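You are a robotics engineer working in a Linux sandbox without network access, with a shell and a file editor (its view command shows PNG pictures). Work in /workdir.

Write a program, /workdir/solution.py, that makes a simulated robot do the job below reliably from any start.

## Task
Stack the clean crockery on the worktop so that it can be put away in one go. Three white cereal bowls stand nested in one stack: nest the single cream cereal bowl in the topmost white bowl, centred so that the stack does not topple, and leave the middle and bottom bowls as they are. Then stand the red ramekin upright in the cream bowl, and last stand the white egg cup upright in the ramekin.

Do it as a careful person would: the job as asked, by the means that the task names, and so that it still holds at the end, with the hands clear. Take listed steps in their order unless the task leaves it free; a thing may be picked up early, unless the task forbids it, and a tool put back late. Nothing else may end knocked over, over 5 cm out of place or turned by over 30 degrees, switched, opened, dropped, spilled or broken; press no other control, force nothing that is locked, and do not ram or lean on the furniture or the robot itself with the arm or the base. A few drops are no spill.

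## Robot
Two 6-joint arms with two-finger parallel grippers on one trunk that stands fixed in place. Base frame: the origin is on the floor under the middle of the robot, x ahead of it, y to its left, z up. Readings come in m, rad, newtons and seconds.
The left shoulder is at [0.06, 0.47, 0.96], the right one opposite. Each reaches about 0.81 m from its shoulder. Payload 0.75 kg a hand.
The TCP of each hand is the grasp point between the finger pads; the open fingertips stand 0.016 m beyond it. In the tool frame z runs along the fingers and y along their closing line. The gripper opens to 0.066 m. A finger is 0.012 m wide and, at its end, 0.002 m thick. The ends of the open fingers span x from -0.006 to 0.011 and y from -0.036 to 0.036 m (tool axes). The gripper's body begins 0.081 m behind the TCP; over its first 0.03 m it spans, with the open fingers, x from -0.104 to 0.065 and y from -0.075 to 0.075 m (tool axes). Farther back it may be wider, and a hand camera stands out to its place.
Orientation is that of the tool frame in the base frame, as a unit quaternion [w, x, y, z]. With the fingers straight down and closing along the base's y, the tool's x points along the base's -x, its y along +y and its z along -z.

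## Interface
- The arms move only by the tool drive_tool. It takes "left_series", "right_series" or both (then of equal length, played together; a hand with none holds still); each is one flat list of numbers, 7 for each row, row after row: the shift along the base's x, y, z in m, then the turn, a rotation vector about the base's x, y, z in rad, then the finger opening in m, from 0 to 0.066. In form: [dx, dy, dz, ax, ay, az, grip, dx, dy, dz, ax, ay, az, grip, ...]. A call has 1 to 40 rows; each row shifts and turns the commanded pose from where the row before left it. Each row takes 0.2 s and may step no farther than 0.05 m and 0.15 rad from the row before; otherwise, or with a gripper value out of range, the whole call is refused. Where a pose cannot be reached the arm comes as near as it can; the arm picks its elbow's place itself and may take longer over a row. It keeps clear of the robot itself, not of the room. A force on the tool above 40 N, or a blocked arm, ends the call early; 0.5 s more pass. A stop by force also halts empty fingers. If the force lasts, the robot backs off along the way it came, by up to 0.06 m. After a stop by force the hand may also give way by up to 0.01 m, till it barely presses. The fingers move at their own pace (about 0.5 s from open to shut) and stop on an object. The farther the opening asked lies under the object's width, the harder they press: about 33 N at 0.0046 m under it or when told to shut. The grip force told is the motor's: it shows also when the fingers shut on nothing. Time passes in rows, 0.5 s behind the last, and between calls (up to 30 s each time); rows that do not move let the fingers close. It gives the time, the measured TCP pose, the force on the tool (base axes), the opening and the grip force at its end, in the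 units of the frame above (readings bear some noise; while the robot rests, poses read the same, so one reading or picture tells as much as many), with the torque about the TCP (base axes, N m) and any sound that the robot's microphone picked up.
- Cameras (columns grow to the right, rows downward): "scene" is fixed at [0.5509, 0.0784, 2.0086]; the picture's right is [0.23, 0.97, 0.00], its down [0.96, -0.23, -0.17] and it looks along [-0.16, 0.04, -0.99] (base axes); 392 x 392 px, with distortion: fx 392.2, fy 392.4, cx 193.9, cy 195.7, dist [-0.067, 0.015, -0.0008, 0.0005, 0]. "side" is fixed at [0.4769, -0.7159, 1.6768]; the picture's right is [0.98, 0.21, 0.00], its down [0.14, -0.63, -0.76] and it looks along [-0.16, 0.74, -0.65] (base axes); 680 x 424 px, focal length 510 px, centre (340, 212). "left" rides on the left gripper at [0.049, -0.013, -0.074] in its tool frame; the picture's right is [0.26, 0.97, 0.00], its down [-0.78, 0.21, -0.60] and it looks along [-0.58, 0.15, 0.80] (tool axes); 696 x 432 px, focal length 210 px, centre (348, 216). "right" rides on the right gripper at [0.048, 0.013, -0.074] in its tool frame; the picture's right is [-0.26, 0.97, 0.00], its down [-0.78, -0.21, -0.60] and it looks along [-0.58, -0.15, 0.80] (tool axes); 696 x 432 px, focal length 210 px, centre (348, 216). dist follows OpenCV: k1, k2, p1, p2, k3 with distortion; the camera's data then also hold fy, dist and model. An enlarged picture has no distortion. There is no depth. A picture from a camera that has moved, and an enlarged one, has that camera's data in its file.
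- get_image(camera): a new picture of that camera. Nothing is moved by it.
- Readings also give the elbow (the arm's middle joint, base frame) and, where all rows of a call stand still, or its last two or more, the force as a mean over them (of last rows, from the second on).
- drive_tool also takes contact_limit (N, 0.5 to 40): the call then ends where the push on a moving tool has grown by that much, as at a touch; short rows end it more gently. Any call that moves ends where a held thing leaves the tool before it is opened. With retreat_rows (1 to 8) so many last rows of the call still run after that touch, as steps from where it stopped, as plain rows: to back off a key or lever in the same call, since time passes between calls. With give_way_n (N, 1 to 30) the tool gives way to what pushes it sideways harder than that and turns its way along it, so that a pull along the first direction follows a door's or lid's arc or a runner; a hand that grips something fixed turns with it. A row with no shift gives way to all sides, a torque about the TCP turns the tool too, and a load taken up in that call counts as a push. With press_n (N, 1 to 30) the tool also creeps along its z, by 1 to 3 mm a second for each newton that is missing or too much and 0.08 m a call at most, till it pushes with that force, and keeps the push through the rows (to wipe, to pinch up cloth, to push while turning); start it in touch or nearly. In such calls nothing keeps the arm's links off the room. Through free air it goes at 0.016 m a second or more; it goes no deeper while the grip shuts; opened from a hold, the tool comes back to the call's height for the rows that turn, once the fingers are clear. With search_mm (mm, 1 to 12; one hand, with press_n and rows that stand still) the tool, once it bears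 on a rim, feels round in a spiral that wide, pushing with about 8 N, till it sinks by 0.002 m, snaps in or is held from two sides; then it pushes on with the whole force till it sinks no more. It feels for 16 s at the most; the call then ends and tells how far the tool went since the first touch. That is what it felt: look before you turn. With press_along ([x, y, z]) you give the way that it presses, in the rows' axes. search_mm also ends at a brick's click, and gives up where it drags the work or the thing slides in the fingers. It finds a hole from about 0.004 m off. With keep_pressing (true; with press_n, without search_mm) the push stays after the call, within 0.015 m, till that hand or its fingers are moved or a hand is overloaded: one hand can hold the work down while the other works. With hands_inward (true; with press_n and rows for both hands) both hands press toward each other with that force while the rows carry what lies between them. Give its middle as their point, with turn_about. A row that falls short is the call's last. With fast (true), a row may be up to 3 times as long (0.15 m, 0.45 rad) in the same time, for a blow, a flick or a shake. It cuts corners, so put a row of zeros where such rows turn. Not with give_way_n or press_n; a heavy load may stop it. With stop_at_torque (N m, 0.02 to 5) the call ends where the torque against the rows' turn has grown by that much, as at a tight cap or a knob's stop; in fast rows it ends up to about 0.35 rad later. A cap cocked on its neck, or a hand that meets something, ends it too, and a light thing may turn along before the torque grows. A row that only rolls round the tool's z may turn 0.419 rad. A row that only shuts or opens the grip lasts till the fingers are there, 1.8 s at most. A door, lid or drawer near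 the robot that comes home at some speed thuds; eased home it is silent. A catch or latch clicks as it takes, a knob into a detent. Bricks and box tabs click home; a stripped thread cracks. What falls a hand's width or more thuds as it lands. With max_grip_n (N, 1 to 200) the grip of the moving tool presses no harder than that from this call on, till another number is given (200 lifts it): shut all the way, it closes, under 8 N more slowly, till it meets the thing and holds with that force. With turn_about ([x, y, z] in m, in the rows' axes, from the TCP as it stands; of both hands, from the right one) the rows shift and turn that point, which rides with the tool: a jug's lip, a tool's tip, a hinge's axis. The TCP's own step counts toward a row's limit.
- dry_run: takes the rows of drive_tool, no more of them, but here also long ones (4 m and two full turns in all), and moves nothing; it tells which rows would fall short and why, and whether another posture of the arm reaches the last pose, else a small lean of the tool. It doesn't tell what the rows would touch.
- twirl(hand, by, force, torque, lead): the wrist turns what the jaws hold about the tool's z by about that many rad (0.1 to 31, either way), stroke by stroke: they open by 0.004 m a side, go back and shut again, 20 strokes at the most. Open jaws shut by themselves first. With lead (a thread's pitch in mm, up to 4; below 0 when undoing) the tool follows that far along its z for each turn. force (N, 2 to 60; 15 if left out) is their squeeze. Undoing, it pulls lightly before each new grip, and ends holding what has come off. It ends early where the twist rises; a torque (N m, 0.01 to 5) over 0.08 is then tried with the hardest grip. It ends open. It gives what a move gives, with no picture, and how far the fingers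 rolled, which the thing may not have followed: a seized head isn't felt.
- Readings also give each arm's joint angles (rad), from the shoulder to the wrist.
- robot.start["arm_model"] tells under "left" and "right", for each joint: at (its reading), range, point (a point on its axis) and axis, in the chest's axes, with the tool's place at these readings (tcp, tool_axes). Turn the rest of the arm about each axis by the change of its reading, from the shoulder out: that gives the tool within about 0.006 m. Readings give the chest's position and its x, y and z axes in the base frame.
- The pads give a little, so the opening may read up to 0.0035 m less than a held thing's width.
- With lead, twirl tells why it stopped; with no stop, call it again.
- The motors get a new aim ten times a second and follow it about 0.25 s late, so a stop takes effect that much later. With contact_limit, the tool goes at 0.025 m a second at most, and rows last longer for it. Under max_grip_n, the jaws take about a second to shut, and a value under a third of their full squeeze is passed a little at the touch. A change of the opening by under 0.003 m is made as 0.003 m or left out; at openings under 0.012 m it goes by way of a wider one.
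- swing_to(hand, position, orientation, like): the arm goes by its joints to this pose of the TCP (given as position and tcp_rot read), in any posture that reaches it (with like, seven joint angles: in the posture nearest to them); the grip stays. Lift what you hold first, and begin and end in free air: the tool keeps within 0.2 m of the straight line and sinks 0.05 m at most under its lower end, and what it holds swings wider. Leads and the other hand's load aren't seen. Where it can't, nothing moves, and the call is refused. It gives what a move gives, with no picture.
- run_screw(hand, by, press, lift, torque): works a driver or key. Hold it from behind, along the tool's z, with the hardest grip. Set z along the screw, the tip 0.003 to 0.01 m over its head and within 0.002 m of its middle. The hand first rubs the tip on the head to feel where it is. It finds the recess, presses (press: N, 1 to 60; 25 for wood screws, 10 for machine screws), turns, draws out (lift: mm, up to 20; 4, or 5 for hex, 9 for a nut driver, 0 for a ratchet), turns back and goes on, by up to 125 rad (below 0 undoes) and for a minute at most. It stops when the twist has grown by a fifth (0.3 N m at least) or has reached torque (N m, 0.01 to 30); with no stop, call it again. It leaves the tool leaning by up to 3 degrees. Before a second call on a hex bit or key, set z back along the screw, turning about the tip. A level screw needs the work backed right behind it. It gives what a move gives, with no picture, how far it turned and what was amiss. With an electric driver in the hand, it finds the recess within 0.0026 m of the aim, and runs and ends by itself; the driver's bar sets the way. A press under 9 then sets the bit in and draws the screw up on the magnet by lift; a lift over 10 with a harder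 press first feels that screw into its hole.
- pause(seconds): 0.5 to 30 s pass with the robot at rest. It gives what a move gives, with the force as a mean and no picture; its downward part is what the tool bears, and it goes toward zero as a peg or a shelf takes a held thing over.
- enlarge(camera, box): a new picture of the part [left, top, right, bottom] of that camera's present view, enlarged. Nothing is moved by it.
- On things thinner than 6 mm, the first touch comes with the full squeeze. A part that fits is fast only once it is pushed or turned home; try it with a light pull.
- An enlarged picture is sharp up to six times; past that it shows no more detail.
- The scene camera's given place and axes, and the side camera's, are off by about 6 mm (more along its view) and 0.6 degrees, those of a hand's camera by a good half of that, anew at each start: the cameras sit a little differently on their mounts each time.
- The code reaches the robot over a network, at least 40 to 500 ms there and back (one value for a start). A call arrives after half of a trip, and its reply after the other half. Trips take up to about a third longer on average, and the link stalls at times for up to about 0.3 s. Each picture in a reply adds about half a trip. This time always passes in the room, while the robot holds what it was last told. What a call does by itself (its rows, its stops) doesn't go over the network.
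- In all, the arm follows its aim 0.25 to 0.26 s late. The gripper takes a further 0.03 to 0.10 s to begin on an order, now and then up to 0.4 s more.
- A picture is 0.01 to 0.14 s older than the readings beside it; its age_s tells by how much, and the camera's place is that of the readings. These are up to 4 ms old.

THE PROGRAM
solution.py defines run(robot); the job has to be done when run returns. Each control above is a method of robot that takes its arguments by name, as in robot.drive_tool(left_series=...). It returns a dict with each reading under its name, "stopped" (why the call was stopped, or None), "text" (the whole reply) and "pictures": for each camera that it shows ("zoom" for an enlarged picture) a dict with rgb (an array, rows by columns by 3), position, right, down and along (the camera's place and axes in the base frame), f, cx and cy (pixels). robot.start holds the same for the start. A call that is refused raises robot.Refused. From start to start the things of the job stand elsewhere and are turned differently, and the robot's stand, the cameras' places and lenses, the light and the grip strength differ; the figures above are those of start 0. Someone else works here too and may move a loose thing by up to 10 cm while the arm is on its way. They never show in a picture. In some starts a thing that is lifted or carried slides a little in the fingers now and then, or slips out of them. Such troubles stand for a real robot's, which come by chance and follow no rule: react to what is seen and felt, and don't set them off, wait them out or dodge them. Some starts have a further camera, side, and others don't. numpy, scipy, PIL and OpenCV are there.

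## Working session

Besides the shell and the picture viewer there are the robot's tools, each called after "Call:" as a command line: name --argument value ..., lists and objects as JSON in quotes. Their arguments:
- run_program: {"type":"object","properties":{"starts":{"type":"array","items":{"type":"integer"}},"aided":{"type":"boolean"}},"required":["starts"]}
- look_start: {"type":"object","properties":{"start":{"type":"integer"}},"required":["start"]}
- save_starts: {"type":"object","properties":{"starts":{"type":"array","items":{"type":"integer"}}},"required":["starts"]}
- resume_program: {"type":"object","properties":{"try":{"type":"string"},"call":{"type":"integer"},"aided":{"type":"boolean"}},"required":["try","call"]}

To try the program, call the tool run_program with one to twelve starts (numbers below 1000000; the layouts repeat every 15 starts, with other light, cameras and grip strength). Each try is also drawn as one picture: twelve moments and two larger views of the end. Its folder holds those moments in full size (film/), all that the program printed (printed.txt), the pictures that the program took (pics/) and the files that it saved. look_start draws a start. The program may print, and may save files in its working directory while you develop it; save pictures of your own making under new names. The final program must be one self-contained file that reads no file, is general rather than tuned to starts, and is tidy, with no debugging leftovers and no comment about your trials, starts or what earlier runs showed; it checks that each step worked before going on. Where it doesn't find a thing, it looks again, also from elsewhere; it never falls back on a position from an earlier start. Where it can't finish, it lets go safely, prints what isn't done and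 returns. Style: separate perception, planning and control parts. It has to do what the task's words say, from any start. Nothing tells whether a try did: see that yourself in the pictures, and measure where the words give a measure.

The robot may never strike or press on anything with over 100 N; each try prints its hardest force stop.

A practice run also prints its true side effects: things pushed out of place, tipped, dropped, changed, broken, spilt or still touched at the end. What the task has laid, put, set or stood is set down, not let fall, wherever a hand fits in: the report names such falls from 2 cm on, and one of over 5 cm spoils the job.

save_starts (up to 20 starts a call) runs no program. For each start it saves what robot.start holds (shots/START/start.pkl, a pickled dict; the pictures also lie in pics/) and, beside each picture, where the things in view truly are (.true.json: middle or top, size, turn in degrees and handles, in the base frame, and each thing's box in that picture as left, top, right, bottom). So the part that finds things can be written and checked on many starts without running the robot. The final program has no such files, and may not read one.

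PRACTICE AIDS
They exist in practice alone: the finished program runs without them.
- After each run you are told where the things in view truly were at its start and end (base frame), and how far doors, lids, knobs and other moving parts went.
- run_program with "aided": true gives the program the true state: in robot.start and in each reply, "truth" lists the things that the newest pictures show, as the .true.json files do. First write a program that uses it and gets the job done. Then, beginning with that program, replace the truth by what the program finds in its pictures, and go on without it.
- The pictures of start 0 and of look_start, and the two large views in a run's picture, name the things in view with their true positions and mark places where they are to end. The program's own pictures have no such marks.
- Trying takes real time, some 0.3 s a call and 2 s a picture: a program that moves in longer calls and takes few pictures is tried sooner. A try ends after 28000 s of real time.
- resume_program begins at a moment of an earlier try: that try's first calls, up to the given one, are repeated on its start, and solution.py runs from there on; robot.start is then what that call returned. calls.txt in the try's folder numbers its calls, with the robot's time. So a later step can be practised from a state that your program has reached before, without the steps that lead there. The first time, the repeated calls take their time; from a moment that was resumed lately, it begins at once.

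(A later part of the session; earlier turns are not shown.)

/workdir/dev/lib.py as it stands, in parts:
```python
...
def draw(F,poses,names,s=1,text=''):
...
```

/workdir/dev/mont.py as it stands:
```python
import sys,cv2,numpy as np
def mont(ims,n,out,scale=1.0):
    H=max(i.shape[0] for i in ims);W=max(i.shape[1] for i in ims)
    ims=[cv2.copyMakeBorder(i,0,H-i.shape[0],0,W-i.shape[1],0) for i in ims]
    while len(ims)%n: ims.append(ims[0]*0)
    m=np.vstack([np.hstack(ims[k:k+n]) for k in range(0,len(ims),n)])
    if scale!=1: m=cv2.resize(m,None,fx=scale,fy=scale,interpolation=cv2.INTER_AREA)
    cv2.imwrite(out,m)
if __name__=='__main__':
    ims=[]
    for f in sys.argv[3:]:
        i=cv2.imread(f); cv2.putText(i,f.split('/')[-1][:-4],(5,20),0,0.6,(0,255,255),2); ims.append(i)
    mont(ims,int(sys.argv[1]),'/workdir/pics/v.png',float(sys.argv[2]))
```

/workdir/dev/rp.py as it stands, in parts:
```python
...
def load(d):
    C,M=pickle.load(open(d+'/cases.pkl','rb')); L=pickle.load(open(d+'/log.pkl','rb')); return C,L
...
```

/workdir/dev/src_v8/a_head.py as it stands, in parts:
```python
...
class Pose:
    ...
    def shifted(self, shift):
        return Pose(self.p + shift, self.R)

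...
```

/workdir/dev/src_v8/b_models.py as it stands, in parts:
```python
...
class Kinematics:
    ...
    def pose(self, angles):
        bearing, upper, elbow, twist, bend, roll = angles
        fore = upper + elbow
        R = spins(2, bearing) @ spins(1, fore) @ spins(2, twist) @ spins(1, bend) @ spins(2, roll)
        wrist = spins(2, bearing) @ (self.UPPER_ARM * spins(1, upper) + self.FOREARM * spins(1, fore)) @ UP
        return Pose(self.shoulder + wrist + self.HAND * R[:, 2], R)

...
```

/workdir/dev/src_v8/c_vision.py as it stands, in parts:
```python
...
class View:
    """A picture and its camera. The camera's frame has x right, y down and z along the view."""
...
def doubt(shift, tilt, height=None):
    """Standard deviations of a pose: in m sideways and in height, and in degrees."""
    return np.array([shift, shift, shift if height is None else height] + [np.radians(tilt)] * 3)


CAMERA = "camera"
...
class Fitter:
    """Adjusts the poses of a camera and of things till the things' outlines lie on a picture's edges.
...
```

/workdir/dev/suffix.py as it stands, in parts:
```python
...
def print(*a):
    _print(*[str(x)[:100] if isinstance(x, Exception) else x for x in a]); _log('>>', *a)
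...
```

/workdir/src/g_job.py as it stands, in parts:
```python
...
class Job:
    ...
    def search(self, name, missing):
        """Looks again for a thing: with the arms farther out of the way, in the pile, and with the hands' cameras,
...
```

Call:
run_program --starts '[1201,1212,1213,1214,1215,1216,1217,1218,1219,1220,1221,1222]' --aided true

```text
start 1201: the program ran to its end; ended at 199 s after 99 calls; force stops 0; side effects: none; picture: runs/028_start1201/film.png
truly, at the start (base frame, m): cereal bowl middle [0.456, 0.029, 0.944], turned -73.0 degrees; cereal bowl top [0.39, -0.164, 0.967], turned -90.0 degrees; ramekin middle [0.335, -0.385, 0.933], turned 156.0 degrees; bowl top [0.456, 0.029, 0.918], turned -73.0 degrees; egg cup middle [0.528, -0.273, 0.941], turned -173.0 degrees; ramekin top [0.335, -0.385, 0.918], turned 156.0 degrees; cereal bowl middle [0.39, -0.164, 0.993], turned -90.0 degrees; cereal bowl middle [0.39, -0.164, 0.969], turned -90.0 degrees; cereal bowl middle [0.39, -0.164, 0.944], turned -90.0 degrees; right hotplate lid middle [0.567, 0.525, 0.904], turned to -0.0 degrees (shut 0.0, open 88.0)
truly, at the end (base frame, m): cereal bowl middle [0.39, -0.165, 1.018], turned -57.0 degrees; cereal bowl top [0.39, -0.164, 0.967], turned -90.0 degrees; ramekin middle [0.39, -0.165, 1.022], turned -168.0 degrees; bowl top [0.39, -0.165, 0.992], turned -57.0 degrees; egg cup middle [0.388, -0.164, 1.038], turned -164.0 degrees; ramekin top [0.389, -0.166, 1.007], turned -168.0 degrees; right hotplate lid middle [0.567, 0.525, 0.904], turned to -0.0 degrees (shut 0.0, open 88.0); cereal bowl middle [0.39, -0.164, 0.993], turned -90.0 degrees; cereal bowl middle [0.39, -0.164, 0.969], turned -90.0 degrees
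truly, parts that move: right hotplate lid turns from 0 (shut) to 88 (open) degrees: -0 at the start, -0 to -0 on the way, -0 at the end; right unit top drawer slides from 0 (shut) to 420 (open) mm: 0 at the start, 0 to 0 on the way, 0 at the end; salt mill head turns from 0 (shut) to 360 (open) degrees: 0 at the start, 0 to 0 on the way, 0 at the end
t23 PICK cream bowl right cost 3.6 depth 18 skew 10
t93 PICK ramekin right cost 1.4 depth 22 skew -0
t150 PICK egg cup right cost 1.9 depth 19 skew -40
Done: all is stacked.
end t198 calls 100 pictures 43 cpu 34

start 1212: the program ran to its end; ended at 295 s after 146 calls; force stops 0; side effects: none; picture: runs/028_start1212/film.png
truly, at the start (base frame, m): cereal bowl middle [0.41, 0.232, 0.944], turned 54.0 degrees; cereal bowl top [0.39, -0.015, 0.967], turned -90.0 degrees; ramekin middle [0.326, -0.232, 0.933], turned 171.0 degrees; bowl top [0.41, 0.232, 0.918], turned 54.0 degrees; egg cup middle [0.549, -0.18, 0.941], turned 103.0 degrees; ramekin top [0.326, -0.232, 0.918], turned 171.0 degrees; right hotplate lid middle [0.567, 0.725, 0.904], turned to -0.0 degrees (shut 0.0, open 88.0)
truly, at the end (base frame, m): cereal bowl middle [0.389, -0.015, 1.018], turned 23.0 degrees; cereal bowl top [0.39, -0.015, 0.967], turned -90.0 degrees; ramekin middle [0.39, -0.015, 1.022], turned 175.0 degrees; bowl top [0.389, -0.015, 0.992], turned 23.0 degrees; egg cup middle [0.39, -0.012, 1.038], turned 127.0 degrees; ramekin top [0.39, -0.015, 1.007], turned 175.0 degrees; right hotplate lid middle [0.567, 0.725, 0.904], turned to -0.0 degrees (shut 0.0, open 88.0)
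truly, parts that move: right hotplate lid turns from 0 (shut) to 88 (open) degrees: -0 at the start, -0 to -0 on the way, -0 at the end; right unit top drawer slides from 0 (shut) to 420 (open) mm: 0 at the start, 0 to 0 on the way, 0 at the end; salt mill head turns from 0 (shut) to 360 (open) degrees: 0 at the start, 0 to 0 on the way, 0 at the end
t23 PICK cream bowl left cost 1.8 depth 18 skew -0
t99 PICK ramekin right cost 4.6 depth 18 skew 20
Setback: the ramekin is not where it was
t124 PICK ramekin right cost 5.1 depth 18 skew 20
t183 PICK egg cup right cost 1.7 depth 19 skew -40
t204 slid [-4.5  0.6  3.9] [-1.8 -1.  -1.4] depth 13.1
Setback: the egg cup has slid down the fingers
t240 PICK egg cup right cost 2.0 depth 19 skew -40
Done: all is stacked.
end t295 calls 147 pictures 62 cpu 56

start 1213: the program ran to its end; ended at 362 s after 187 calls; force stops 0; side effects: none; picture: runs/028_start1213/film.png
truly, at the start (base frame, m): cereal bowl middle [0.517, 0.062, 0.944], turned 131.0 degrees; cereal bowl top [0.39, -0.16, 0.967], turned -90.0 degrees; ramekin middle [0.358, -0.313, 0.933], turned 66.0 degrees; bowl top [0.517, 0.062, 0.918], turned 131.0 degrees; egg cup middle [0.537, -0.321, 0.941], turned 45.0 degrees; ramekin top [0.358, -0.313, 0.918], turned 66.0 degrees; cereal bowl middle [0.39, -0.16, 0.993], turned -90.0 degrees; cereal bowl middle [0.39, -0.16, 0.969], turned -90.0 degrees; cereal bowl middle [0.39, -0.16, 0.944], turned -90.0 degrees; right hotplate lid middle [0.567, 0.575, 0.904], turned to -0.0 degrees (shut 0.0, open 88.0)
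truly, at the end (base frame, m): cereal bowl middle [0.388, -0.16, 1.018], turned 167.0 degrees; cereal bowl top [0.39, -0.16, 0.967], turned -90.0 degrees; ramekin middle [0.388, -0.161, 1.022], turned -8.0 degrees; bowl top [0.388, -0.16, 0.992], turned 167.0 degrees; egg cup middle [0.386, -0.161, 1.038], turned 79.0 degrees; ramekin top [0.388, -0.161, 1.007], turned -8.0 degrees; right hotplate lid middle [0.567, 0.575, 0.904], turned to -0.0 degrees (shut 0.0, open 88.0); cereal bowl middle [0.39, -0.16, 0.993], turned -90.0 degrees; cereal bowl middle [0.39, -0.16, 0.969], turned -90.0 degrees
truly, parts that move: right hotplate lid turns from 0 (shut) to 88 (open) degrees: -0 at the start, -0 to -0 on the way, -0 at the end; salt mill head turns from 0 (shut) to 360 (open) degrees: 0 at the start, 0 to 0 on the way, 0 at the end
t24 PICK cream bowl left cost 0.5 depth 21 skew -10 RELAY
t76 PICK cream bowl right cost 2.5 depth 18 skew -0
t97 slid [-0.2 -0.   4.7] [-0.1 -0.2 -0.3] depth 12.4
Setback: the cream bowl has slid down the fingers
t135 PICK cream bowl right cost 3.6 depth 18 skew -20
t199 PICK ramekin right cost 2.2 depth 22 skew -0
t267 PICK egg cup right cost 0.9 depth 22 skew 10
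t284 slid [ 1.  -0.4  5.8] [ 1.4 -0.5 -0.3] depth 15.8
Setback: the egg cup has slid down the fingers
t317 PICK egg cup right cost 1.5 depth 20 skew -30
Done: all is stacked.
end t362 calls 188 pictures 74 cpu 49

start 1214: the program ran to its end; ended at 188 s after 95 calls; force stops 0; side effects: none; picture: runs/028_start1214/film.png
truly, at the start (base frame, m): cereal bowl middle [0.512, 0.136, 0.944], turned 16.0 degrees; cereal bowl top [0.355, -0.13, 0.967], turned -90.0 degrees; ramekin middle [0.394, -0.265, 0.933], turned -94.0 degrees; bowl top [0.512, 0.136, 0.918], turned 16.0 degrees; egg cup middle [0.573, -0.26, 0.941], turned 152.0 degrees; ramekin top [0.394, -0.265, 0.918], turned -94.0 degrees; right hotplate lid middle [0.567, 0.525, 0.904], turned to -0.0 degrees (shut 0.0, open 88.0); cereal bowl middle [0.355, -0.13, 0.993], turned -90.0 degrees; cereal bowl middle [0.355, -0.13, 0.969], turned -90.0 degrees; cereal bowl middle [0.355, -0.13, 0.944], turned -90.0 degrees
truly, at the end (base frame, m): cereal bowl middle [0.356, -0.13, 1.018], turned -14.0 degrees; cereal bowl top [0.355, -0.13, 0.967], turned -90.0 degrees; ramekin middle [0.356, -0.129, 1.022], turned -133.0 degrees; bowl top [0.356, -0.13, 0.992], turned -14.0 degrees; egg cup middle [0.357, -0.13, 1.038], turned -168.0 degrees; ramekin top [0.357, -0.129, 1.007], turned -133.0 degrees; right hotplate lid middle [0.567, 0.525, 0.904], turned to -0.0 degrees (shut 0.0, open 88.0); cereal bowl middle [0.355, -0.13, 0.993], turned -90.0 degrees
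truly, parts that move: right hotplate lid turns from 0 (shut) to 88 (open) degrees: -0 at the start, -0 to -0 on the way, -0 at the end; right unit top drawer slides from 0 (shut) to 420 (open) mm: 0 at the start, 0 to 0 on the way, 0 at the end; right unit middle drawer slides from 0 (shut) to 420 (open) mm: 0 at the start, 0 to 0 on the way, 0 at the end; salt mill head turns from 0 (shut) to 360 (open) degrees: 0 at the start, 0 to 0 on the way, 0 at the end
t25 PICK cream bowl left cost 4.2 depth 18 skew -30
t87 PICK ramekin right cost 2.9 depth 22 skew 0
t143 PICK egg cup right cost 1.5 depth 21 skew 20
Done: all is stacked.
end t188 calls 96 pictures 42 cpu 39

start 1215: the program ran to its end; ended at 228 s after 101 calls; force stops 0; side effects: none; picture: runs/028_start1215/film.png
truly, at the start (base frame, m): cereal bowl middle [0.433, 0.213, 0.944], turned -107.0 degrees; cereal bowl top [0.39, 0.02, 0.967], turned -90.0 degrees; ramekin middle [0.35, -0.132, 0.933], turned -156.0 degrees; bowl top [0.433, 0.213, 0.918], turned -107.0 degrees; egg cup middle [0.585, -0.216, 0.941], turned 155.0 degrees; ramekin top [0.35, -0.132, 0.918], turned -156.0 degrees; right hotplate lid middle [0.567, 0.575, 0.904], turned to -0.0 degrees (shut 0.0, open 88.0)
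truly, at the end (base frame, m): cereal bowl middle [0.39, 0.021, 1.018], turned -127.0 degrees; cereal bowl top [0.39, 0.02, 0.967], turned -90.0 degrees; ramekin middle [0.39, 0.022, 1.022], turned -146.0 degrees; bowl top [0.39, 0.021, 0.992], turned -127.0 degrees; egg cup middle [0.384, 0.02, 1.038], turned -165.0 degrees; ramekin top [0.39, 0.022, 1.007], turned -146.0 degrees; right hotplate lid middle [0.567, 0.575, 0.904], turned to -0.0 degrees (shut 0.0, open 88.0)
truly, parts that move: right hotplate lid turns from 0 (shut) to 88 (open) degrees: -0 at the start, -0 to -0 on the way, -0 at the end; right unit middle drawer slides from 0 (shut) to 420 (open) mm: 0 at the start, 0 to 0 on the way, 0 at the end; salt mill head turns from 0 (shut) to 360 (open) degrees: 0 at the start, 0 to 0 on the way, 0 at the end
t24 PICK cream bowl left cost 1.6 depth 18 skew -10
t104 PICK ramekin right cost 6.5 depth 18 skew 20
t171 PICK egg cup right cost 2.2 depth 19 skew -40
Done: all is stacked.
end t228 calls 102 pictures 46 cpu 45

start 1216: the program ran to its end; ended at 247 s after 137 calls; force stops 0; side effects: none; picture: runs/028_start1216/film.png
truly, at the start (base frame, m): cereal bowl middle [0.456, 0.029, 0.944], turned -73.0 degrees; cereal bowl top [0.39, -0.164, 0.967], turned -90.0 degrees; ramekin middle [0.335, -0.385, 0.933], turned 156.0 degrees; bowl top [0.456, 0.029, 0.918], turned -73.0 degrees; egg cup middle [0.528, -0.273, 0.941], turned -173.0 degrees; ramekin top [0.335, -0.385, 0.918], turned 156.0 degrees; cereal bowl middle [0.39, -0.164, 0.993], turned -90.0 degrees; cereal bowl middle [0.39, -0.164, 0.969], turned -90.0 degrees; cereal bowl middle [0.39, -0.164, 0.944], turned -90.0 degrees; right hotplate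 lid middle [0.567, 0.525, 0.904], turned to -0.0 degrees (shut 0.0, open 88.0)
truly, at the end (base frame, m): cereal bowl middle [0.391, -0.164, 1.018], turned -55.0 degrees; cereal bowl top [0.39, -0.164, 0.967], turned -90.0 degrees; ramekin middle [0.391, -0.164, 1.022], turned 129.0 degrees; bowl top [0.391, -0.164, 0.992], turned -55.0 degrees; egg cup middle [0.388, -0.165, 1.038], turned -144.0 degrees; ramekin top [0.391, -0.164, 1.007], turned 129.0 degrees; right hotplate lid middle [0.567, 0.525, 0.904], turned to -0.0 degrees (shut 0.0, open 88.0); cereal bowl middle [0.39, -0.164, 0.993], turned -90.0 degrees; cereal bowl middle [0.39, -0.164, 0.969], turned -90.0 degrees
truly, parts that move: right hotplate lid turns from 0 (shut) to 88 (open) degrees: -0 at the start, -0 to -0 on the way, -0 at the end; right unit top drawer slides from 0 (shut) to 420 (open) mm: 0 at the start, 0 to 0 on the way, 0 at the end; salt mill head turns from 0 (shut) to 360 (open) degrees: 0 at the start, 0 to 0 on the way, 0 at the end
t23 PICK cream bowl right cost 3.6 depth 18 skew 10
t83 PICK ramekin right cost 1.2 depth 22 skew -0
Setback: right arm: stopped in row 10 (right hand): the held thing left the tool; the commanded pose is now t
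t115 PICK ramekin right cost 1.6 depth 22 skew -0
Setback: right arm: stopped in row 11 (right hand): the held thing left the tool; the commanded pose is now t
t156 PICK ramekin right cost 2.3 depth 22 skew 0
t207 PICK egg cup right cost 1.5 depth 20 skew -30
Done: all is stacked.
end t247 calls 138 pictures 54 cpu 38

start 1217: the program ran to its end; ended at 231 s after 113 calls; force stops 0; side effects: none; picture: runs/028_start1217/film.png
truly, at the start (base frame, m): cereal bowl middle [0.469, 0.066, 0.944], turned -102.0 degrees; cereal bowl top [0.44, -0.19, 0.967], turned -90.0 degrees; ramekin middle [0.478, -0.34, 0.933], turned 101.0 degrees; bowl top [0.469, 0.066, 0.918], turned -102.0 degrees; egg cup middle [0.622, -0.258, 0.941], turned 96.0 degrees; ramekin top [0.478, -0.34, 0.918], turned 101.0 degrees; cereal bowl middle [0.44, -0.19, 0.993], turned -90.0 degrees; cereal bowl middle [0.44, -0.19, 0.969], turned -90.0 degrees; cereal bowl middle [0.44, -0.19, 0.944], turned -90.0 degrees; right hotplate lid middle [0.617, 0.575, 0.904], turned to -0.0 degrees (shut 0.0, open 88.0)
truly, at the end (base frame, m): cereal bowl middle [0.44, -0.191, 1.018], turned -111.0 degrees; cereal bowl top [0.44, -0.19, 0.967], turned -90.0 degrees; ramekin middle [0.44, -0.191, 1.022], turned 44.0 degrees; bowl top [0.44, -0.191, 0.992], turned -111.0 degrees; egg cup middle [0.442, -0.189, 1.038], turned 105.0 degrees; ramekin top [0.44, -0.191, 1.007], turned 44.0 degrees; cereal bowl middle [0.44, -0.19, 0.993], turned -90.0 degrees; right hotplate lid middle [0.617, 0.575, 0.904], turned to -0.0 degrees (shut 0.0, open 88.0); cereal bowl middle [0.44, -0.19, 0.969], turned -90.0 degrees; cereal bowl middle [0.44, -0.19, 0.944], turned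 -90.0 degrees
truly, parts that move: right hotplate lid turns from 0 (shut) to 88 (open) degrees: -0 at the start, -0 to -0 on the way, -0 at the end; right unit top drawer slides from 0 (shut) to 420 (open) mm: 0 at the start, 0 to 0 on the way, 0 at the end; salt mill head turns from 0 (shut) to 360 (open) degrees: 0 at the start, 0 to 0 on the way, 0 at the end
t30 PICK cream bowl right cost 4.2 depth 18 skew -30
t104 PICK ramekin right cost 2.3 depth 26 skew 0
Setback: the ramekin is not where it was
t129 PICK ramekin right cost 2.7 depth 26 skew 0
t186 PICK egg cup right cost 1.8 depth 19 skew -40
Done: all is stacked.
end t231 calls 114 pictures 46 cpu 38

start 1218: the program ran to its end; ended at 275 s after 136 calls; force stops 0; side effects: none; picture: runs/028_start1218/film.png
truly, at the start (base frame, m): cereal bowl middle [0.62, 0.135, 0.944], turned -157.0 degrees; cereal bowl top [0.551, -0.13, 0.967], turned -90.0 degrees; ramekin middle [0.411, -0.314, 0.933], turned -179.0 degrees; bowl top [0.62, 0.135, 0.918], turned -157.0 degrees; egg cup middle [0.646, -0.313, 0.941], turned -80.0 degrees; ramekin top [0.411, -0.314, 0.918], turned -179.0 degrees; right hotplate lid middle [0.667, 0.525, 0.904], turned to -0.0 degrees (shut 0.0, open 88.0)
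truly, at the end (base frame, m): cereal bowl middle [0.553, -0.129, 1.018], turned 144.0 degrees; cereal bowl top [0.551, -0.13, 0.967], turned -90.0 degrees; ramekin middle [0.553, -0.129, 1.022], turned -159.0 degrees; bowl top [0.553, -0.129, 0.992], turned 144.0 degrees; egg cup middle [0.558, -0.123, 1.039], turned -63.0 degrees; ramekin top [0.554, -0.129, 1.007], turned -159.0 degrees
truly, parts that move: right hotplate lid turns from 0 (shut) to 88 (open) degrees: -0 at the start, -0 to -0 on the way, -0 at the end; right unit top drawer slides from 0 (shut) to 420 (open) mm: 0 at the start, 0 to 0 on the way, 0 at the end; salt mill head turns from 0 (shut) to 360 (open) degrees: 0 at the start, 0 to 0 on the way, 0 at the end
t26 PICK cream bowl left cost 1.3 depth 21 skew -20 RELAY
t40 slid [-6.7 -3.  18.9] [3.8 0.3 1.1] depth 1.5
Setback: left arm: stopped in row 12 (left hand): the held thing left the tool; the commanded pose is now the
t75 PICK cream bowl right cost 6.0 depth 18 skew -30
t160 PICK ramekin right cost 7.8 depth 18 skew 20
t180 slid [2.1 0.1 6.4] [-1.4 -0.2  0.4] depth 10.2
t214 PICK egg cup right cost 2.4 depth 19 skew -40
Done: all is stacked.
end t274 calls 137 pictures 54 cpu 57

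start 1219: the program ran to its end; ended at 233 s after 108 calls; force stops 0; side effects: none; picture: runs/028_start1219/film.png
truly, at the start (base frame, m): cereal bowl middle [0.38, 0.169, 0.944], turned -85.0 degrees; cereal bowl top [0.349, -0.08, 0.967], turned -90.0 degrees; ramekin middle [0.319, -0.333, 0.933], turned 136.0 degrees; bowl top [0.38, 0.169, 0.918], turned -85.0 degrees; egg cup middle [0.517, -0.269, 0.941], turned 171.0 degrees; ramekin top [0.319, -0.333, 0.918], turned 136.0 degrees; cereal bowl middle [0.349, -0.08, 0.993], turned -90.0 degrees; cereal bowl middle [0.349, -0.08, 0.969], turned -90.0 degrees; cereal bowl middle [0.349, -0.08, 0.944], turned -90.0 degrees; right hotplate lid middle [0.567, 0.575, 0.904], turned to -0.0 degrees (shut 0.0, open 88.0)
truly, at the end (base frame, m): cereal bowl middle [0.349, -0.079, 1.018], turned -154.0 degrees; cereal bowl top [0.349, -0.08, 0.967], turned -90.0 degrees; ramekin middle [0.349, -0.079, 1.022], turned -117.0 degrees; bowl top [0.349, -0.079, 0.992], turned -154.0 degrees; egg cup middle [0.347, -0.078, 1.038], turned -146.0 degrees; ramekin top [0.349, -0.079, 1.007], turned -117.0 degrees; right hotplate lid middle [0.567, 0.575, 0.904], turned to -0.0 degrees (shut 0.0, open 88.0)
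truly, parts that move: right hotplate lid turns from 0 (shut) to 88 (open) degrees: -0 at the start, -0 to -0 on the way, -0 at the end; salt mill head turns from 0 (shut) to 360 (open) degrees: 0 at the start, 0 to 0 on the way, 0 at the end; pepper mill head turns from 0 (shut) to 360 (open) degrees: -0 at the start, -0 to -0 on the way, -0 at the end
t20 PICK cream bowl left cost 2.5 depth 18 skew -10
t88 PICK ramekin right cost 1.2 depth 22 skew 0
Setback: right arm: stopped in row 9 (right hand): the held thing left the tool; the commanded pose is now th
t121 PICK ramekin right cost 1.5 depth 22 skew -0
t184 PICK egg cup right cost 0.8 depth 21 skew 20
Done: all is stacked.
end t233 calls 109 pictures 47 cpu 33

start 1220: the program ran to its end; ended at 185 s after 100 calls; force stops 0; side effects: none; picture: runs/028_start1220/film.png
truly, at the start (base frame, m): cereal bowl middle [0.472, 0.166, 0.944], turned 4.0 degrees; cereal bowl top [0.423, -0.03, 0.967], turned -90.0 degrees; ramekin middle [0.349, -0.268, 0.933], turned 63.0 degrees; bowl top [0.472, 0.166, 0.918], turned 4.0 degrees; egg cup middle [0.606, -0.161, 0.941], turned 97.0 degrees; ramekin top [0.349, -0.268, 0.918], turned 63.0 degrees; right hotplate lid middle [0.567, 0.625, 0.904], turned to -0.0 degrees (shut 0.0, open 88.0)
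truly, at the end (base frame, m): cereal bowl middle [0.424, -0.03, 1.018], turned -35.0 degrees; cereal bowl top [0.423, -0.03, 0.967], turned -90.0 degrees; ramekin middle [0.424, -0.03, 1.022], turned 82.0 degrees; bowl top [0.424, -0.03, 0.992], turned -35.0 degrees; egg cup middle [0.424, -0.028, 1.038], turned 118.0 degrees; ramekin top [0.424, -0.03, 1.007], turned 82.0 degrees; right hotplate lid middle [0.567, 0.625, 0.904], turned to -0.0 degrees (shut 0.0, open 88.0)
truly, parts that move: right hotplate lid turns from 0 (shut) to 88 (open) degrees: -0 at the start, -0 to -0 on the way, -0 at the end; salt mill head turns from 0 (shut) to 360 (open) degrees: 0 at the start, 0 to 0 on the way, 0 at the end
t18 PICK cream bowl left cost 2.3 depth 18 skew -10
t89 PICK ramekin right cost 6.3 depth 22 skew 20
t140 PICK egg cup right cost 2.0 depth 19 skew -40
Done: all is stacked.
end t184 calls 101 pictures 43 cpu 44

start 1221: the program ran to its end; ended at 184 s after 108 calls; force stops 0; side effects: none; picture: runs/028_start1221/film.png
truly, at the start (base frame, m): cereal bowl middle [0.498, -0.007, 0.944], turned 139.0 degrees; cereal bowl top [0.44, -0.212, 0.967], turned -90.0 degrees; ramekin middle [0.379, -0.402, 0.933], turned 175.0 degrees; bowl top [0.498, -0.007, 0.918], turned 139.0 degrees; egg cup middle [0.487, -0.392, 0.941], turned -129.0 degrees; ramekin top [0.379, -0.402, 0.918], turned 175.0 degrees; cereal bowl middle [0.44, -0.212, 0.993], turned -90.0 degrees; cereal bowl middle [0.44, -0.212, 0.969], turned -90.0 degrees; cereal bowl middle [0.44, -0.212, 0.944], turned -90.0 degrees; right hotplate lid middle [0.617, 0.575, 0.904], turned to -0.0 degrees (shut 0.0, open 88.0)
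truly, at the end (base frame, m): cereal bowl middle [0.44, -0.212, 1.018], turned 139.0 degrees; cereal bowl top [0.44, -0.212, 0.967], turned -90.0 degrees; ramekin middle [0.439, -0.213, 1.022], turned 144.0 degrees; bowl top [0.44, -0.212, 0.992], turned 139.0 degrees; egg cup middle [0.44, -0.212, 1.038], turned -99.0 degrees; ramekin top [0.438, -0.214, 1.007], turned 144.0 degrees; cereal bowl middle [0.44, -0.212, 0.993], turned -90.0 degrees; cereal bowl middle [0.44, -0.212, 0.969], turned -90.0 degrees; right hotplate lid middle [0.617, 0.575, 0.904], turned to -0.0 degrees (shut 0.0, open 88.0); cereal bowl middle [0.44, -0.212, 0.944], turned -90.0 degrees
truly, parts that move: right hotplate lid turns from 0 (shut) to 88 (open) degrees: -0 at the start, -0 to -0 on the way, -0 at the end; right unit top drawer slides from 0 (shut) to 420 (open) mm: 0 at the start, 0 to 0 on the way, 0 at the end
t27 PICK cream bowl right cost 2.6 depth 18 skew -10
t89 PICK ramekin right cost 1.8 depth 22 skew 10
t138 PICK egg cup right cost 0.3 depth 22 skew 15
Done: all is stacked.
end t184 calls 109 pictures 43 cpu 32

start 1222: the program ran to its end; ended at 278 s after 130 calls; force stops 0; side effects: none; picture: runs/028_start1222/film.png
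truly, at the start (base frame, m): cereal bowl middle [0.5, 0.261, 0.944], turned -108.0 degrees; cereal bowl top [0.39, 0.027, 0.967], turned -90.0 degrees; ramekin middle [0.333, -0.202, 0.933], turned 47.0 degrees; bowl top [0.5, 0.261, 0.918], turned -108.0 degrees; egg cup middle [0.512, -0.034, 0.941], turned 66.0 degrees; ramekin top [0.333, -0.202, 0.918], turned 47.0 degrees; right hotplate lid middle [0.567, 0.625, 0.904], turned to -0.0 degrees (shut 0.0, open 88.0)
truly, at the end (base frame, m): cereal bowl middle [0.389, 0.029, 1.018], turned -144.0 degrees; cereal bowl top [0.39, 0.027, 0.967], turned -90.0 degrees; ramekin middle [0.39, 0.029, 1.022], turned 66.0 degrees; bowl top [0.389, 0.029, 0.992], turned -144.0 degrees; egg cup middle [0.39, 0.026, 1.038], turned 68.0 degrees; ramekin top [0.39, 0.029, 1.007], turned 66.0 degrees; right hotplate lid middle [0.567, 0.625, 0.904], turned to -0.0 degrees (shut 0.0, open 88.0)
truly, parts that move: right hotplate lid turns from 0 (shut) to 88 (open) degrees: -0 at the start, -0 to -0 on the way, -0 at the end; salt mill head turns from 0 (shut) to 360 (open) degrees: 0 at the start, 0 to 0 on the way, 0 at the end
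t19 PICK cream bowl left cost 1.4 depth 18 skew 0
Setback: the cream bowl is not where it was
t39 PICK cream bowl left cost 1.7 depth 18 skew -0
t51 slid [-1.2 -1.8  4.1] [-1.2 -0.   1.6] depth 14.7
t59 slid [-0.7 -2.4  6.5] [ 2.5 -1.   1.1] depth 7.8
Setback: the cream bowl doesn't sit in the hand as it should
t90 slid [ 0.1 -0.2  4.5] [ 5.8  0.4 -0.1] depth 3.6
t113 PICK cream bowl left cost 2.2 depth 18 skew -10
t173 PICK ramekin right cost 5.9 depth 18 skew 20
t194 slid [ 1.6 -0.1  4.7] [-0.4  0.2  0. ] depth 9.5
t225 PICK egg cup right cost 5.7 depth 19 skew -40
t251 slid [ 5.  -0.  -5.4] [0.  2.6 0. ] depth 25.2
Done: all is stacked.
end t278 calls 131 pictures 56 cpu 73
```

```bash
cd /workdir; sed -n 1,31p runs/027_start1201/calls.txt | tr '\n' ';'; echo; ls runs/027_start1201/pics | grep png | head -20 | tr '\n' ' '; cat runs/027_start1201/pics/028_right.json; echo; head -60 runs/028_start1201/dev.txt | cut -c1-230
```

```text
1 3.7 s drive_tool;2 7.3 s drive_tool;3 7.6 s get_image;4 21.4 s drive_tool;5 23.0 s drive_tool;6 24.7 s drive_tool;7 25.0 s get_image;8 29.3 s drive_tool;9 29.6 s get_image;10 32.3 s drive_tool;11 33.8 s drive_tool;12 34.1 s get_image;13 37.2 s drive_tool;14 37.5 s get_image;15 39.4 s drive_tool;16 39.6 s get_image;17 42.7 s drive_tool;18 43.0 s get_image;19 46.3 s drive_tool;20 46.6 s get_image;21 51.5 s drive_tool;22 51.8 s get_image;23 56.7 s get_image;24 60.3 s drive_tool;25 62.4 s drive_tool;26 65.2 s drive_tool;27 67.2 s drive_tool;28 73.0 s drive_tool;29 73.3 s get_image;30 83.3 s drive_tool;31 84.9 s drive_tool;
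000_left.png 000_right.png 000_scene.png 000_side.png 004_scene.png 009_right.png 012_right.png 015_right.png 018_right.png 020_right.png 023_right.png 025_right.png 028_right.png 029_right.png 038_scene.png 042_right.png 045_scene.png 049_scene.png 050_side.png 054_left.png {"position": [0.3362, -0.2523, 1.2111], "right": [-0.6677, -0.663, -0.3387], "down": [-0.7149, 0.4437, 0.5405], "along": [-0.2081, 0.6029, -0.7702], "f": 210.1, "cx": 348.0, "cy": 216.0, "age_s": 0.017}
   #1 t4 l rows 7 want [-13.5  70.3  11.5] miss [-0.   0.5  2. ]  [ 286.5  540.6 1171.4] gap 66.0 f 0 F [11.  2. 12.]  
   #2 t8 r rows 14 want [   9.7 -318.9  -46. ] miss [ 1.3 -2.4  1.4]  [ 287.8 -542.5 1170.8] gap 66.0 f 0 F [10. -2. 12.]  
P1 survey missing [] {'white': [381.0, -163.0, 0], 'cream': [450.0, 31.0, 0], 'ramek': [324.0, -382.0, 0], 'egg c': [519.0, -273.0, 0]} ['TRUE [456.  29. 944.] tilt 0', 'TRUE [ 335. -385.  933.] tilt 0', 'TRUE [ 528. -273.  941.] 
   #4 t21 r rows 24 want [  79.7  560.8 -111.8] miss [-8.8  4.1  1.3]  [ 358.7   22.4 1060.3] gap 34.0 f 0 F [-16. -25. -13.]  
   #5 t23 r rows 4 want [ 8.8 -4.1 -1.3] miss [ 0.3  0.1 -0.8]  [ 367.8   18.4 1058.2] gap 34.0 f 0 F [ -9. -15.  -8.]  
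P2 locate True cream 0.99/140 fits 3 offset [-11.1   9.9  -3.1] change [-11.1   9.9  -3.1] twist [-1.7 -1.3  1.2] 
>> t23 PICK cream bowl right cost 3.6 depth 18 skew 10
   #7 t26 r rows 6 want [ 10.5 -10.5 -41.3] miss [-0.8 -3.2 -5.8]  [ 377.8    5.2 1011.3] gap 34.0 f 0 F [17. 28.  9.]  
   #8 t27 r rows 3 want [0.8 3.2 5.8] miss [-0.7 -0.3  5.2]  [ 377.9    8.1 1022.3] gap 34.0 f 0 F [-16. -24. -10.]  
   #9 t28 r rows 3 want [ 0.7  0.3 -5.2] miss [-0.6 -0.6  0.3]  [ 378.     7.8 1017.4] gap 34.0 f 0 F [-1.  1.  5.]  
P3 locate True cream 0.98/166 fits 1 offset [-10.6   9.6  -3.3] change [ 0.6 -0.3 -0.2] twist [-1.7 -1.4  1.2] 
   #11 t32 r rows 10 want [  9.8   2.  -39.1] miss [-0.5 -1.4  2.3]  [387.5   9.1 980.9] gap 34.0 f 0 F [3. 6. 7.]  
   #12 t33 r rows 3 want [ 0.5  1.4 -2.3] miss [ 0.3 -0.1 -0.9]  [388.3  10.4 977.7] gap 34.0 f 0 F [-10. -15.  -2.]  
P4 locate True cream 0.96/181 fits 1 offset [-10.7   9.3  -2.6] change [-0.2 -0.3  0.7] twist [-1.8 -1.4  1.2] 
   #14 t36 r rows 3 d [0. 0. 0.] [0. 0. 0.] g0 -> [389.5  11.1 978.9] gap 4.0 f 33 F [-13. -20.   0.]  
P5 grip True cream 0.95/138 fits 1 centre [449.8  30.  944.6] tilt 0.7 slid [ 0.5  1.8 -0.4] [-0.8 -0.2  0.9] depth 17.9 TRUE [455.  29. 944.] tilt 1
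   #16 t39 r rows 10 want [ 0.4 -0.2 40. ] miss [-1.6 -0.6 -8.4]  [ 388.8   10.6 1010.9] gap 3.9 f 33 F [-18. -27. -14.]  
P6 grip True cream 0.95/156 fits 1 centre [446.8  26.8 971.6] tilt 5.1 slid [ 0.6  0.5 -0.5] [ 1.2 -0.5  0.8] depth 18.2 TRUE [453.  25. 971.] tilt 5
   #18 t43 r rows 11 want [  8.2 -37.    6.1] miss [ 0.2  0.9 -9.5]  [ 397.4  -25.  1007.8] gap 3.9 f 34 F [19. 24.  4.]  
   #19 t44 r rows 4 want [-0.2 -0.9  9.5] miss [-1.1 -0.3 -0.1]  [ 396.1  -26.2 1017.2] gap 3.9 f 33 F [16. 20.  2.]  
P7 grip True cream 0.89/157 fits 1 centre [442.7  27.2 984.1] tilt 0.3 slid [-0.  -0.1  0. ] [-0.2  0.1  0. ] depth 18.2 TRUE [449.  25. 984.] tilt 0
   #21 t49 r rows 16 want [ -68.1 -180.1  118.1] miss [ 0.7 -2.   3.4]  [ 328.8 -207.6 1139.3] gap 3.2 f 33 F [12. 13.  7.]  
P8 grip True cream 0.91/127 fits 6 centre [ 383.7 -164.5 1104.4] tilt 2.5 slid [1.  0.2 2.6] [ 0.6 -2.   0.6] depth 15.6 TRUE [ 392. -168. 1106.] tilt 3
P8 locate True white 0.96/124 fits 1 offset [-10.5   6.8  -2.3] change [ 0.2 -2.5  0.3] twist [-1.8 -1.6  1.1] 
   #23 t57 r rows 11 want [ -2.7   4.8 -44.7] miss [-0.9 -2.7  0. ]  [ 325.8 -205.  1094.9] gap 3.2 f 33 F [4. 1. 6.]  
P9 grip True cream 0.85/124 fits 1 centre [ 380.6 -165.6 1059.7] tilt 0.4 slid [ 0.1  0.  -0.4] [-0.1 -0.2  0.2] depth 15.9 TRUE [ 389. -167. 1061.] tilt 0
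P9 locate True white 0.97/158 fits 1 offset [-10.3   6.8  -2.1] change [ 0.1 -0.   0.2] twist [-1.8 -1.6  1.1] 
   #25 t60 r rows 8 want [  0.5   2.4 -23.3] miss [-2.6  0.6  1.8]  [ 324.  -201.5 1073.7] gap 3.2 f 33 F [1. 1. 6.]  
P10 grip True cream 0.87/118 fits 1 centre [ 379.2 -162.1 1038.7] tilt 0.1 slid [-0.   0.  -0.1] [-0. -0.  0.] depth 16.0 TRUE [ 388. -163. 1040.] tilt 1
P10 locate True white 0.98/156 fits 1 offset [-10.6   6.9  -1.9] change [-0.2  0.1  0.2] twist [-1.7 -1.7  1.1] 
   #27 t63 r rows 6 want [  2.5  -1.3 -12.6] miss [-0.  -0.5 -1.3]  [ 326.8 -202.7 1059.7] gap 3.2 f 33 F [0. 1. 4.]  
P11 grip True cream 0.91/119 fits 1 centre [ 381.7 -163.6 1025.1] tilt 0.2 slid [0.  0.  0.1] [ 0.  0. -0.] depth 15.9 TRUE [ 390. -165. 1026.] tilt 1
P11 locate True white 0.98/168 fits 1 offset [-10.7   6.8  -1.6] change [-0.1 -0.1  0.3] twist [-1.7 -1.7  1.1] 
   #29 t66 r rows 3 want [-0.1  0.1 -6. ] miss [-0.4 -1.3 -0.8]  [ 326.5 -203.4 1053.3] gap 3.2 f 33 F [1. 1. 4.]  
P12 grip True cream 0.92/120 fits 1 centre [ 381.1 -164.2 1018.8] tilt 0.4 slid [-0. -0.  0.] [-0.  0. -0.] depth 15.9 TRUE [ 390. -165. 1019.] tilt 1
P12 locate True white 0.98/162 fits 1 offset [-10.5   6.6  -1.4] change [ 0.1 -0.2  0.2] twist [-1.7 -1.7  1.1] 
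   #31 t69 r rows 3 d [0. 0. 0.] [0. 0. 0.] g14 -> [ 326.3 -203.4 1052.6] gap 14.2 f 0 F [-0.  1.  2.]  
   #32 t72 r rows 10 want [-12.3  -4.7  37.8] miss [2.2 0.5 4. ]  [ 316.2 -207.6 1094.4] gap 14.2 f 0 F [  1.  -2. -10.]  
P13 locate True white 0.98/151 fits 1 offset [-10.6   6.7  -1.4] change [-0.   0.2  0. ] twist [-1.7 -1.7  1.1] 
P13 measure True cream 0.98/125 fits 1 centre [ 381.2 -164.5 1017.6] tilt 0.5 off seat [-0.6 -1.   0.2] TRUE [ 390. -165. 1018.] tilt 0
   #34 t75 r rows 7 want [ 0.  0. 45.] miss [-0.1  0.4 -0.9]  [ 316.4 -206.6 1138.9] gap 14.2 f 0 F [ -9.  -8. -13.]  
P14 locate True white 0.98/112 fits 1 offset [-10.5   7.   -1.4] change [ 0.1  0.2 -0. ] twist [-1.7 -1.6  1.2] 
P14 measure True cream 0.98/117 fits 1 centre [ 381.2 -164.5 1018.1] tilt 0.3 off seat [-0.4 -1.   0.6] TRUE [ 390. -165. 1018.] tilt 0
   #36 t81 r rows 24 want [ -30.3 -334.1   30. ] miss [ 2.5 -6.1 -2.4]  [ 289.  -546.2 1167. ] gap 14.2 f 0 F [ -8.   4. -13.]  
P15 survey missing [] {'ramek': [324.0, -382.0, 0], 'egg c': [519.0, -273.0, 0]} ['TRUE [ 335. -385.  933.] tilt 0', 'TRUE [ 528. -273.  941.] tilt 0']
   #38 t93 r rows 18 want [   9.4  182.7 -131.3] miss [-3.8 -1.   1.1]  [ 294.6 -364.5 1036.8] gap 34.2 f 0 F [2. 3. 8.]  
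P16 locate True ramek 0.86/176 fits 1 offset [-10.4   7.2  -2.7] change [ 0.1  0.2 -1.3] twist [-1.9 -1.7  1.2] 
>> t93 PICK ramekin right cost 1.4 depth 22 skew -0
   #40 t96 r rows 7 want [ -0.7  -6.  -45. ] miss [-2.2 -0.3  2.4]  [ 292.2 -370.7  994.4] gap 34.2 f 0 F [0. 1. 7.]  
   #41 t97 r rows 3 want [ 2.2  0.3 -2.4] miss [-0.7  0.3 -0.1]  [ 293.7 -370.1  991.9] gap 34.2 f 0 F [2. 1. 8.]  
P17 locate True ramek 0.93/218 fits 1 offset [-9.8  6.3 -3. ] change [ 0.6 -0.9 -0.3] twist [-2.  -1.7  1.1] 
   #43 t100 r rows 10 want [  2.1  -0.6 -39.7] miss [-0.5  0.4 -0.2]  [ 295.4 -369.9  952.2] gap 34.2 f 0 F [0. 0. 7.]  
P18 locate True ramek 0.93/262 fits 1 offset [-9.7  5.9 -2.7] change [ 0.1 -0.4  0.4] twist [-1.9 -1.6  1.1] 
   #45 t102 r rows 3 d [0. 0. 0.] [0. 0. 0.] g0 -> [ 295.6 -369.9  951.8] gap 5.4 f 33 F [ 3.  1. 10.]  
P19 grip True ramek 0.87/184 fits 1 centre [ 322.9 -383.   933.2] tilt 0.8 slid [ 0.8  1.3 -0.2] [0.7 0.2 0.6] depth 21.9 TRUE [ 334. -386.  933.] tilt 0
   #47 t106 r rows 10 want [-0.5  0.3 40. ] miss [-1.2 -0.3 -1.4]  [ 294.2 -369.7  990.5] gap 5.4 f 32 F [  1.   0. -12.]  
P20 grip True ramek 0.86/184 fits 1 centre [ 321.3 -383.   972.3] tilt 0.7 slid [ 0.   0.1 -0.1] [-2.  0.  0.] depth 22.0 TRUE [ 332. -386.  972.] tilt 0
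   #49 t110 r rows 10 want [117.4  -7.6   1.2] miss [-0.4  3.1 -2.8]  [ 411.5 -374.1  989.3] gap 5.4 f 32 F [-15.  -2.  -8.]  
P21 grip True ramek 0.86/184 fits 1 centre [ 441.5 -380.6  970. ] tilt 0.6 slid [0. 0. 0.] [-0.  0.  0.] depth 21.9 TRUE [ 452. -384.  970.] tilt 1
   #51 t115 r rows 17 want [-61.3 194.3 137.5] miss [-0.4  1.   1.6]  [ 350.4 -178.7 1128.4] gap 5.4 f 34 F [-15. -14. -17.]  
```

```bash
cd /workdir; cat > dev/t60.py <<'E'
from lib import *
d='/workdir/runs/027_start1201/pics/'
def pic(n):
    j=json.load(open(d+n+'.json')); j['rgb']=cv2.imread(d+n+'.png')[:,:,::-1]; return j
ims=[]
for n in ('023_right','025_right','028_right','029_right'):
    v=View(pic(n)); S=Pose(np.array([0.381,-0.163,0.91]))
    v.pose=v.pose.shifted(np.array([-0.010,0.007,-0.002]))
    F=Fitter(v,{CAMERA:v.pose,STACK:S},{CAMERA:doubt(0.015,3),STACK:doubt(0.0003,0.2)},{CAMERA:Pose(v.pose.p+0.08*v.pose.axis)})
    f=F.search(STACK,CAMERA,0.06); print(n,f.quality,(f.poses[CAMERA].p-v.pose.p)*1e3)
    ims.append(draw(F,F.beliefs,[STACK],1,n))
cv2.imwrite('/workdir/pics/v.png',np.vstack([np.hstack(ims[:2]),np.hstack(ims[2:])]))
E
python3 dev/t60.py; ls runs/028_start1201/*.jpg | head -20
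```

```text
023_right 0.0 [0. 0. 0.]
025_right 0.7398551689174981 [ 1.9 -9.2 -0.1]
028_right 0.5899463305674321 [-0.1 -3.6  5.4]
029_right 0.5454748449991289 [ 1.  -2.5  6.2]
runs/028_start1201/f002_loc.jpg
runs/028_start1201/f003_loc.jpg
runs/028_start1201/f004_loc.jpg
runs/028_start1201/f005_meas.jpg
runs/028_start1201/f006_meas.jpg
runs/028_start1201/f007_meas.jpg
runs/028_start1201/f008_loc.jpg
runs/028_start1201/f008_meas.jpg
runs/028_start1201/f009_loc.jpg
runs/028_start1201/f009_meas.jpg
runs/028_start1201/f010_loc.jpg
runs/028_start1201/f010_meas.jpg
runs/028_start1201/f011_loc.jpg
runs/028_start1201/f011_meas.jpg
runs/028_start1201/f012_loc.jpg
runs/028_start1201/f012_meas.jpg
runs/028_start1201/f013_loc.jpg
runs/028_start1201/f013_meas.jpg
runs/028_start1201/f014_loc.jpg
runs/028_start1201/f014_meas.jpg
```

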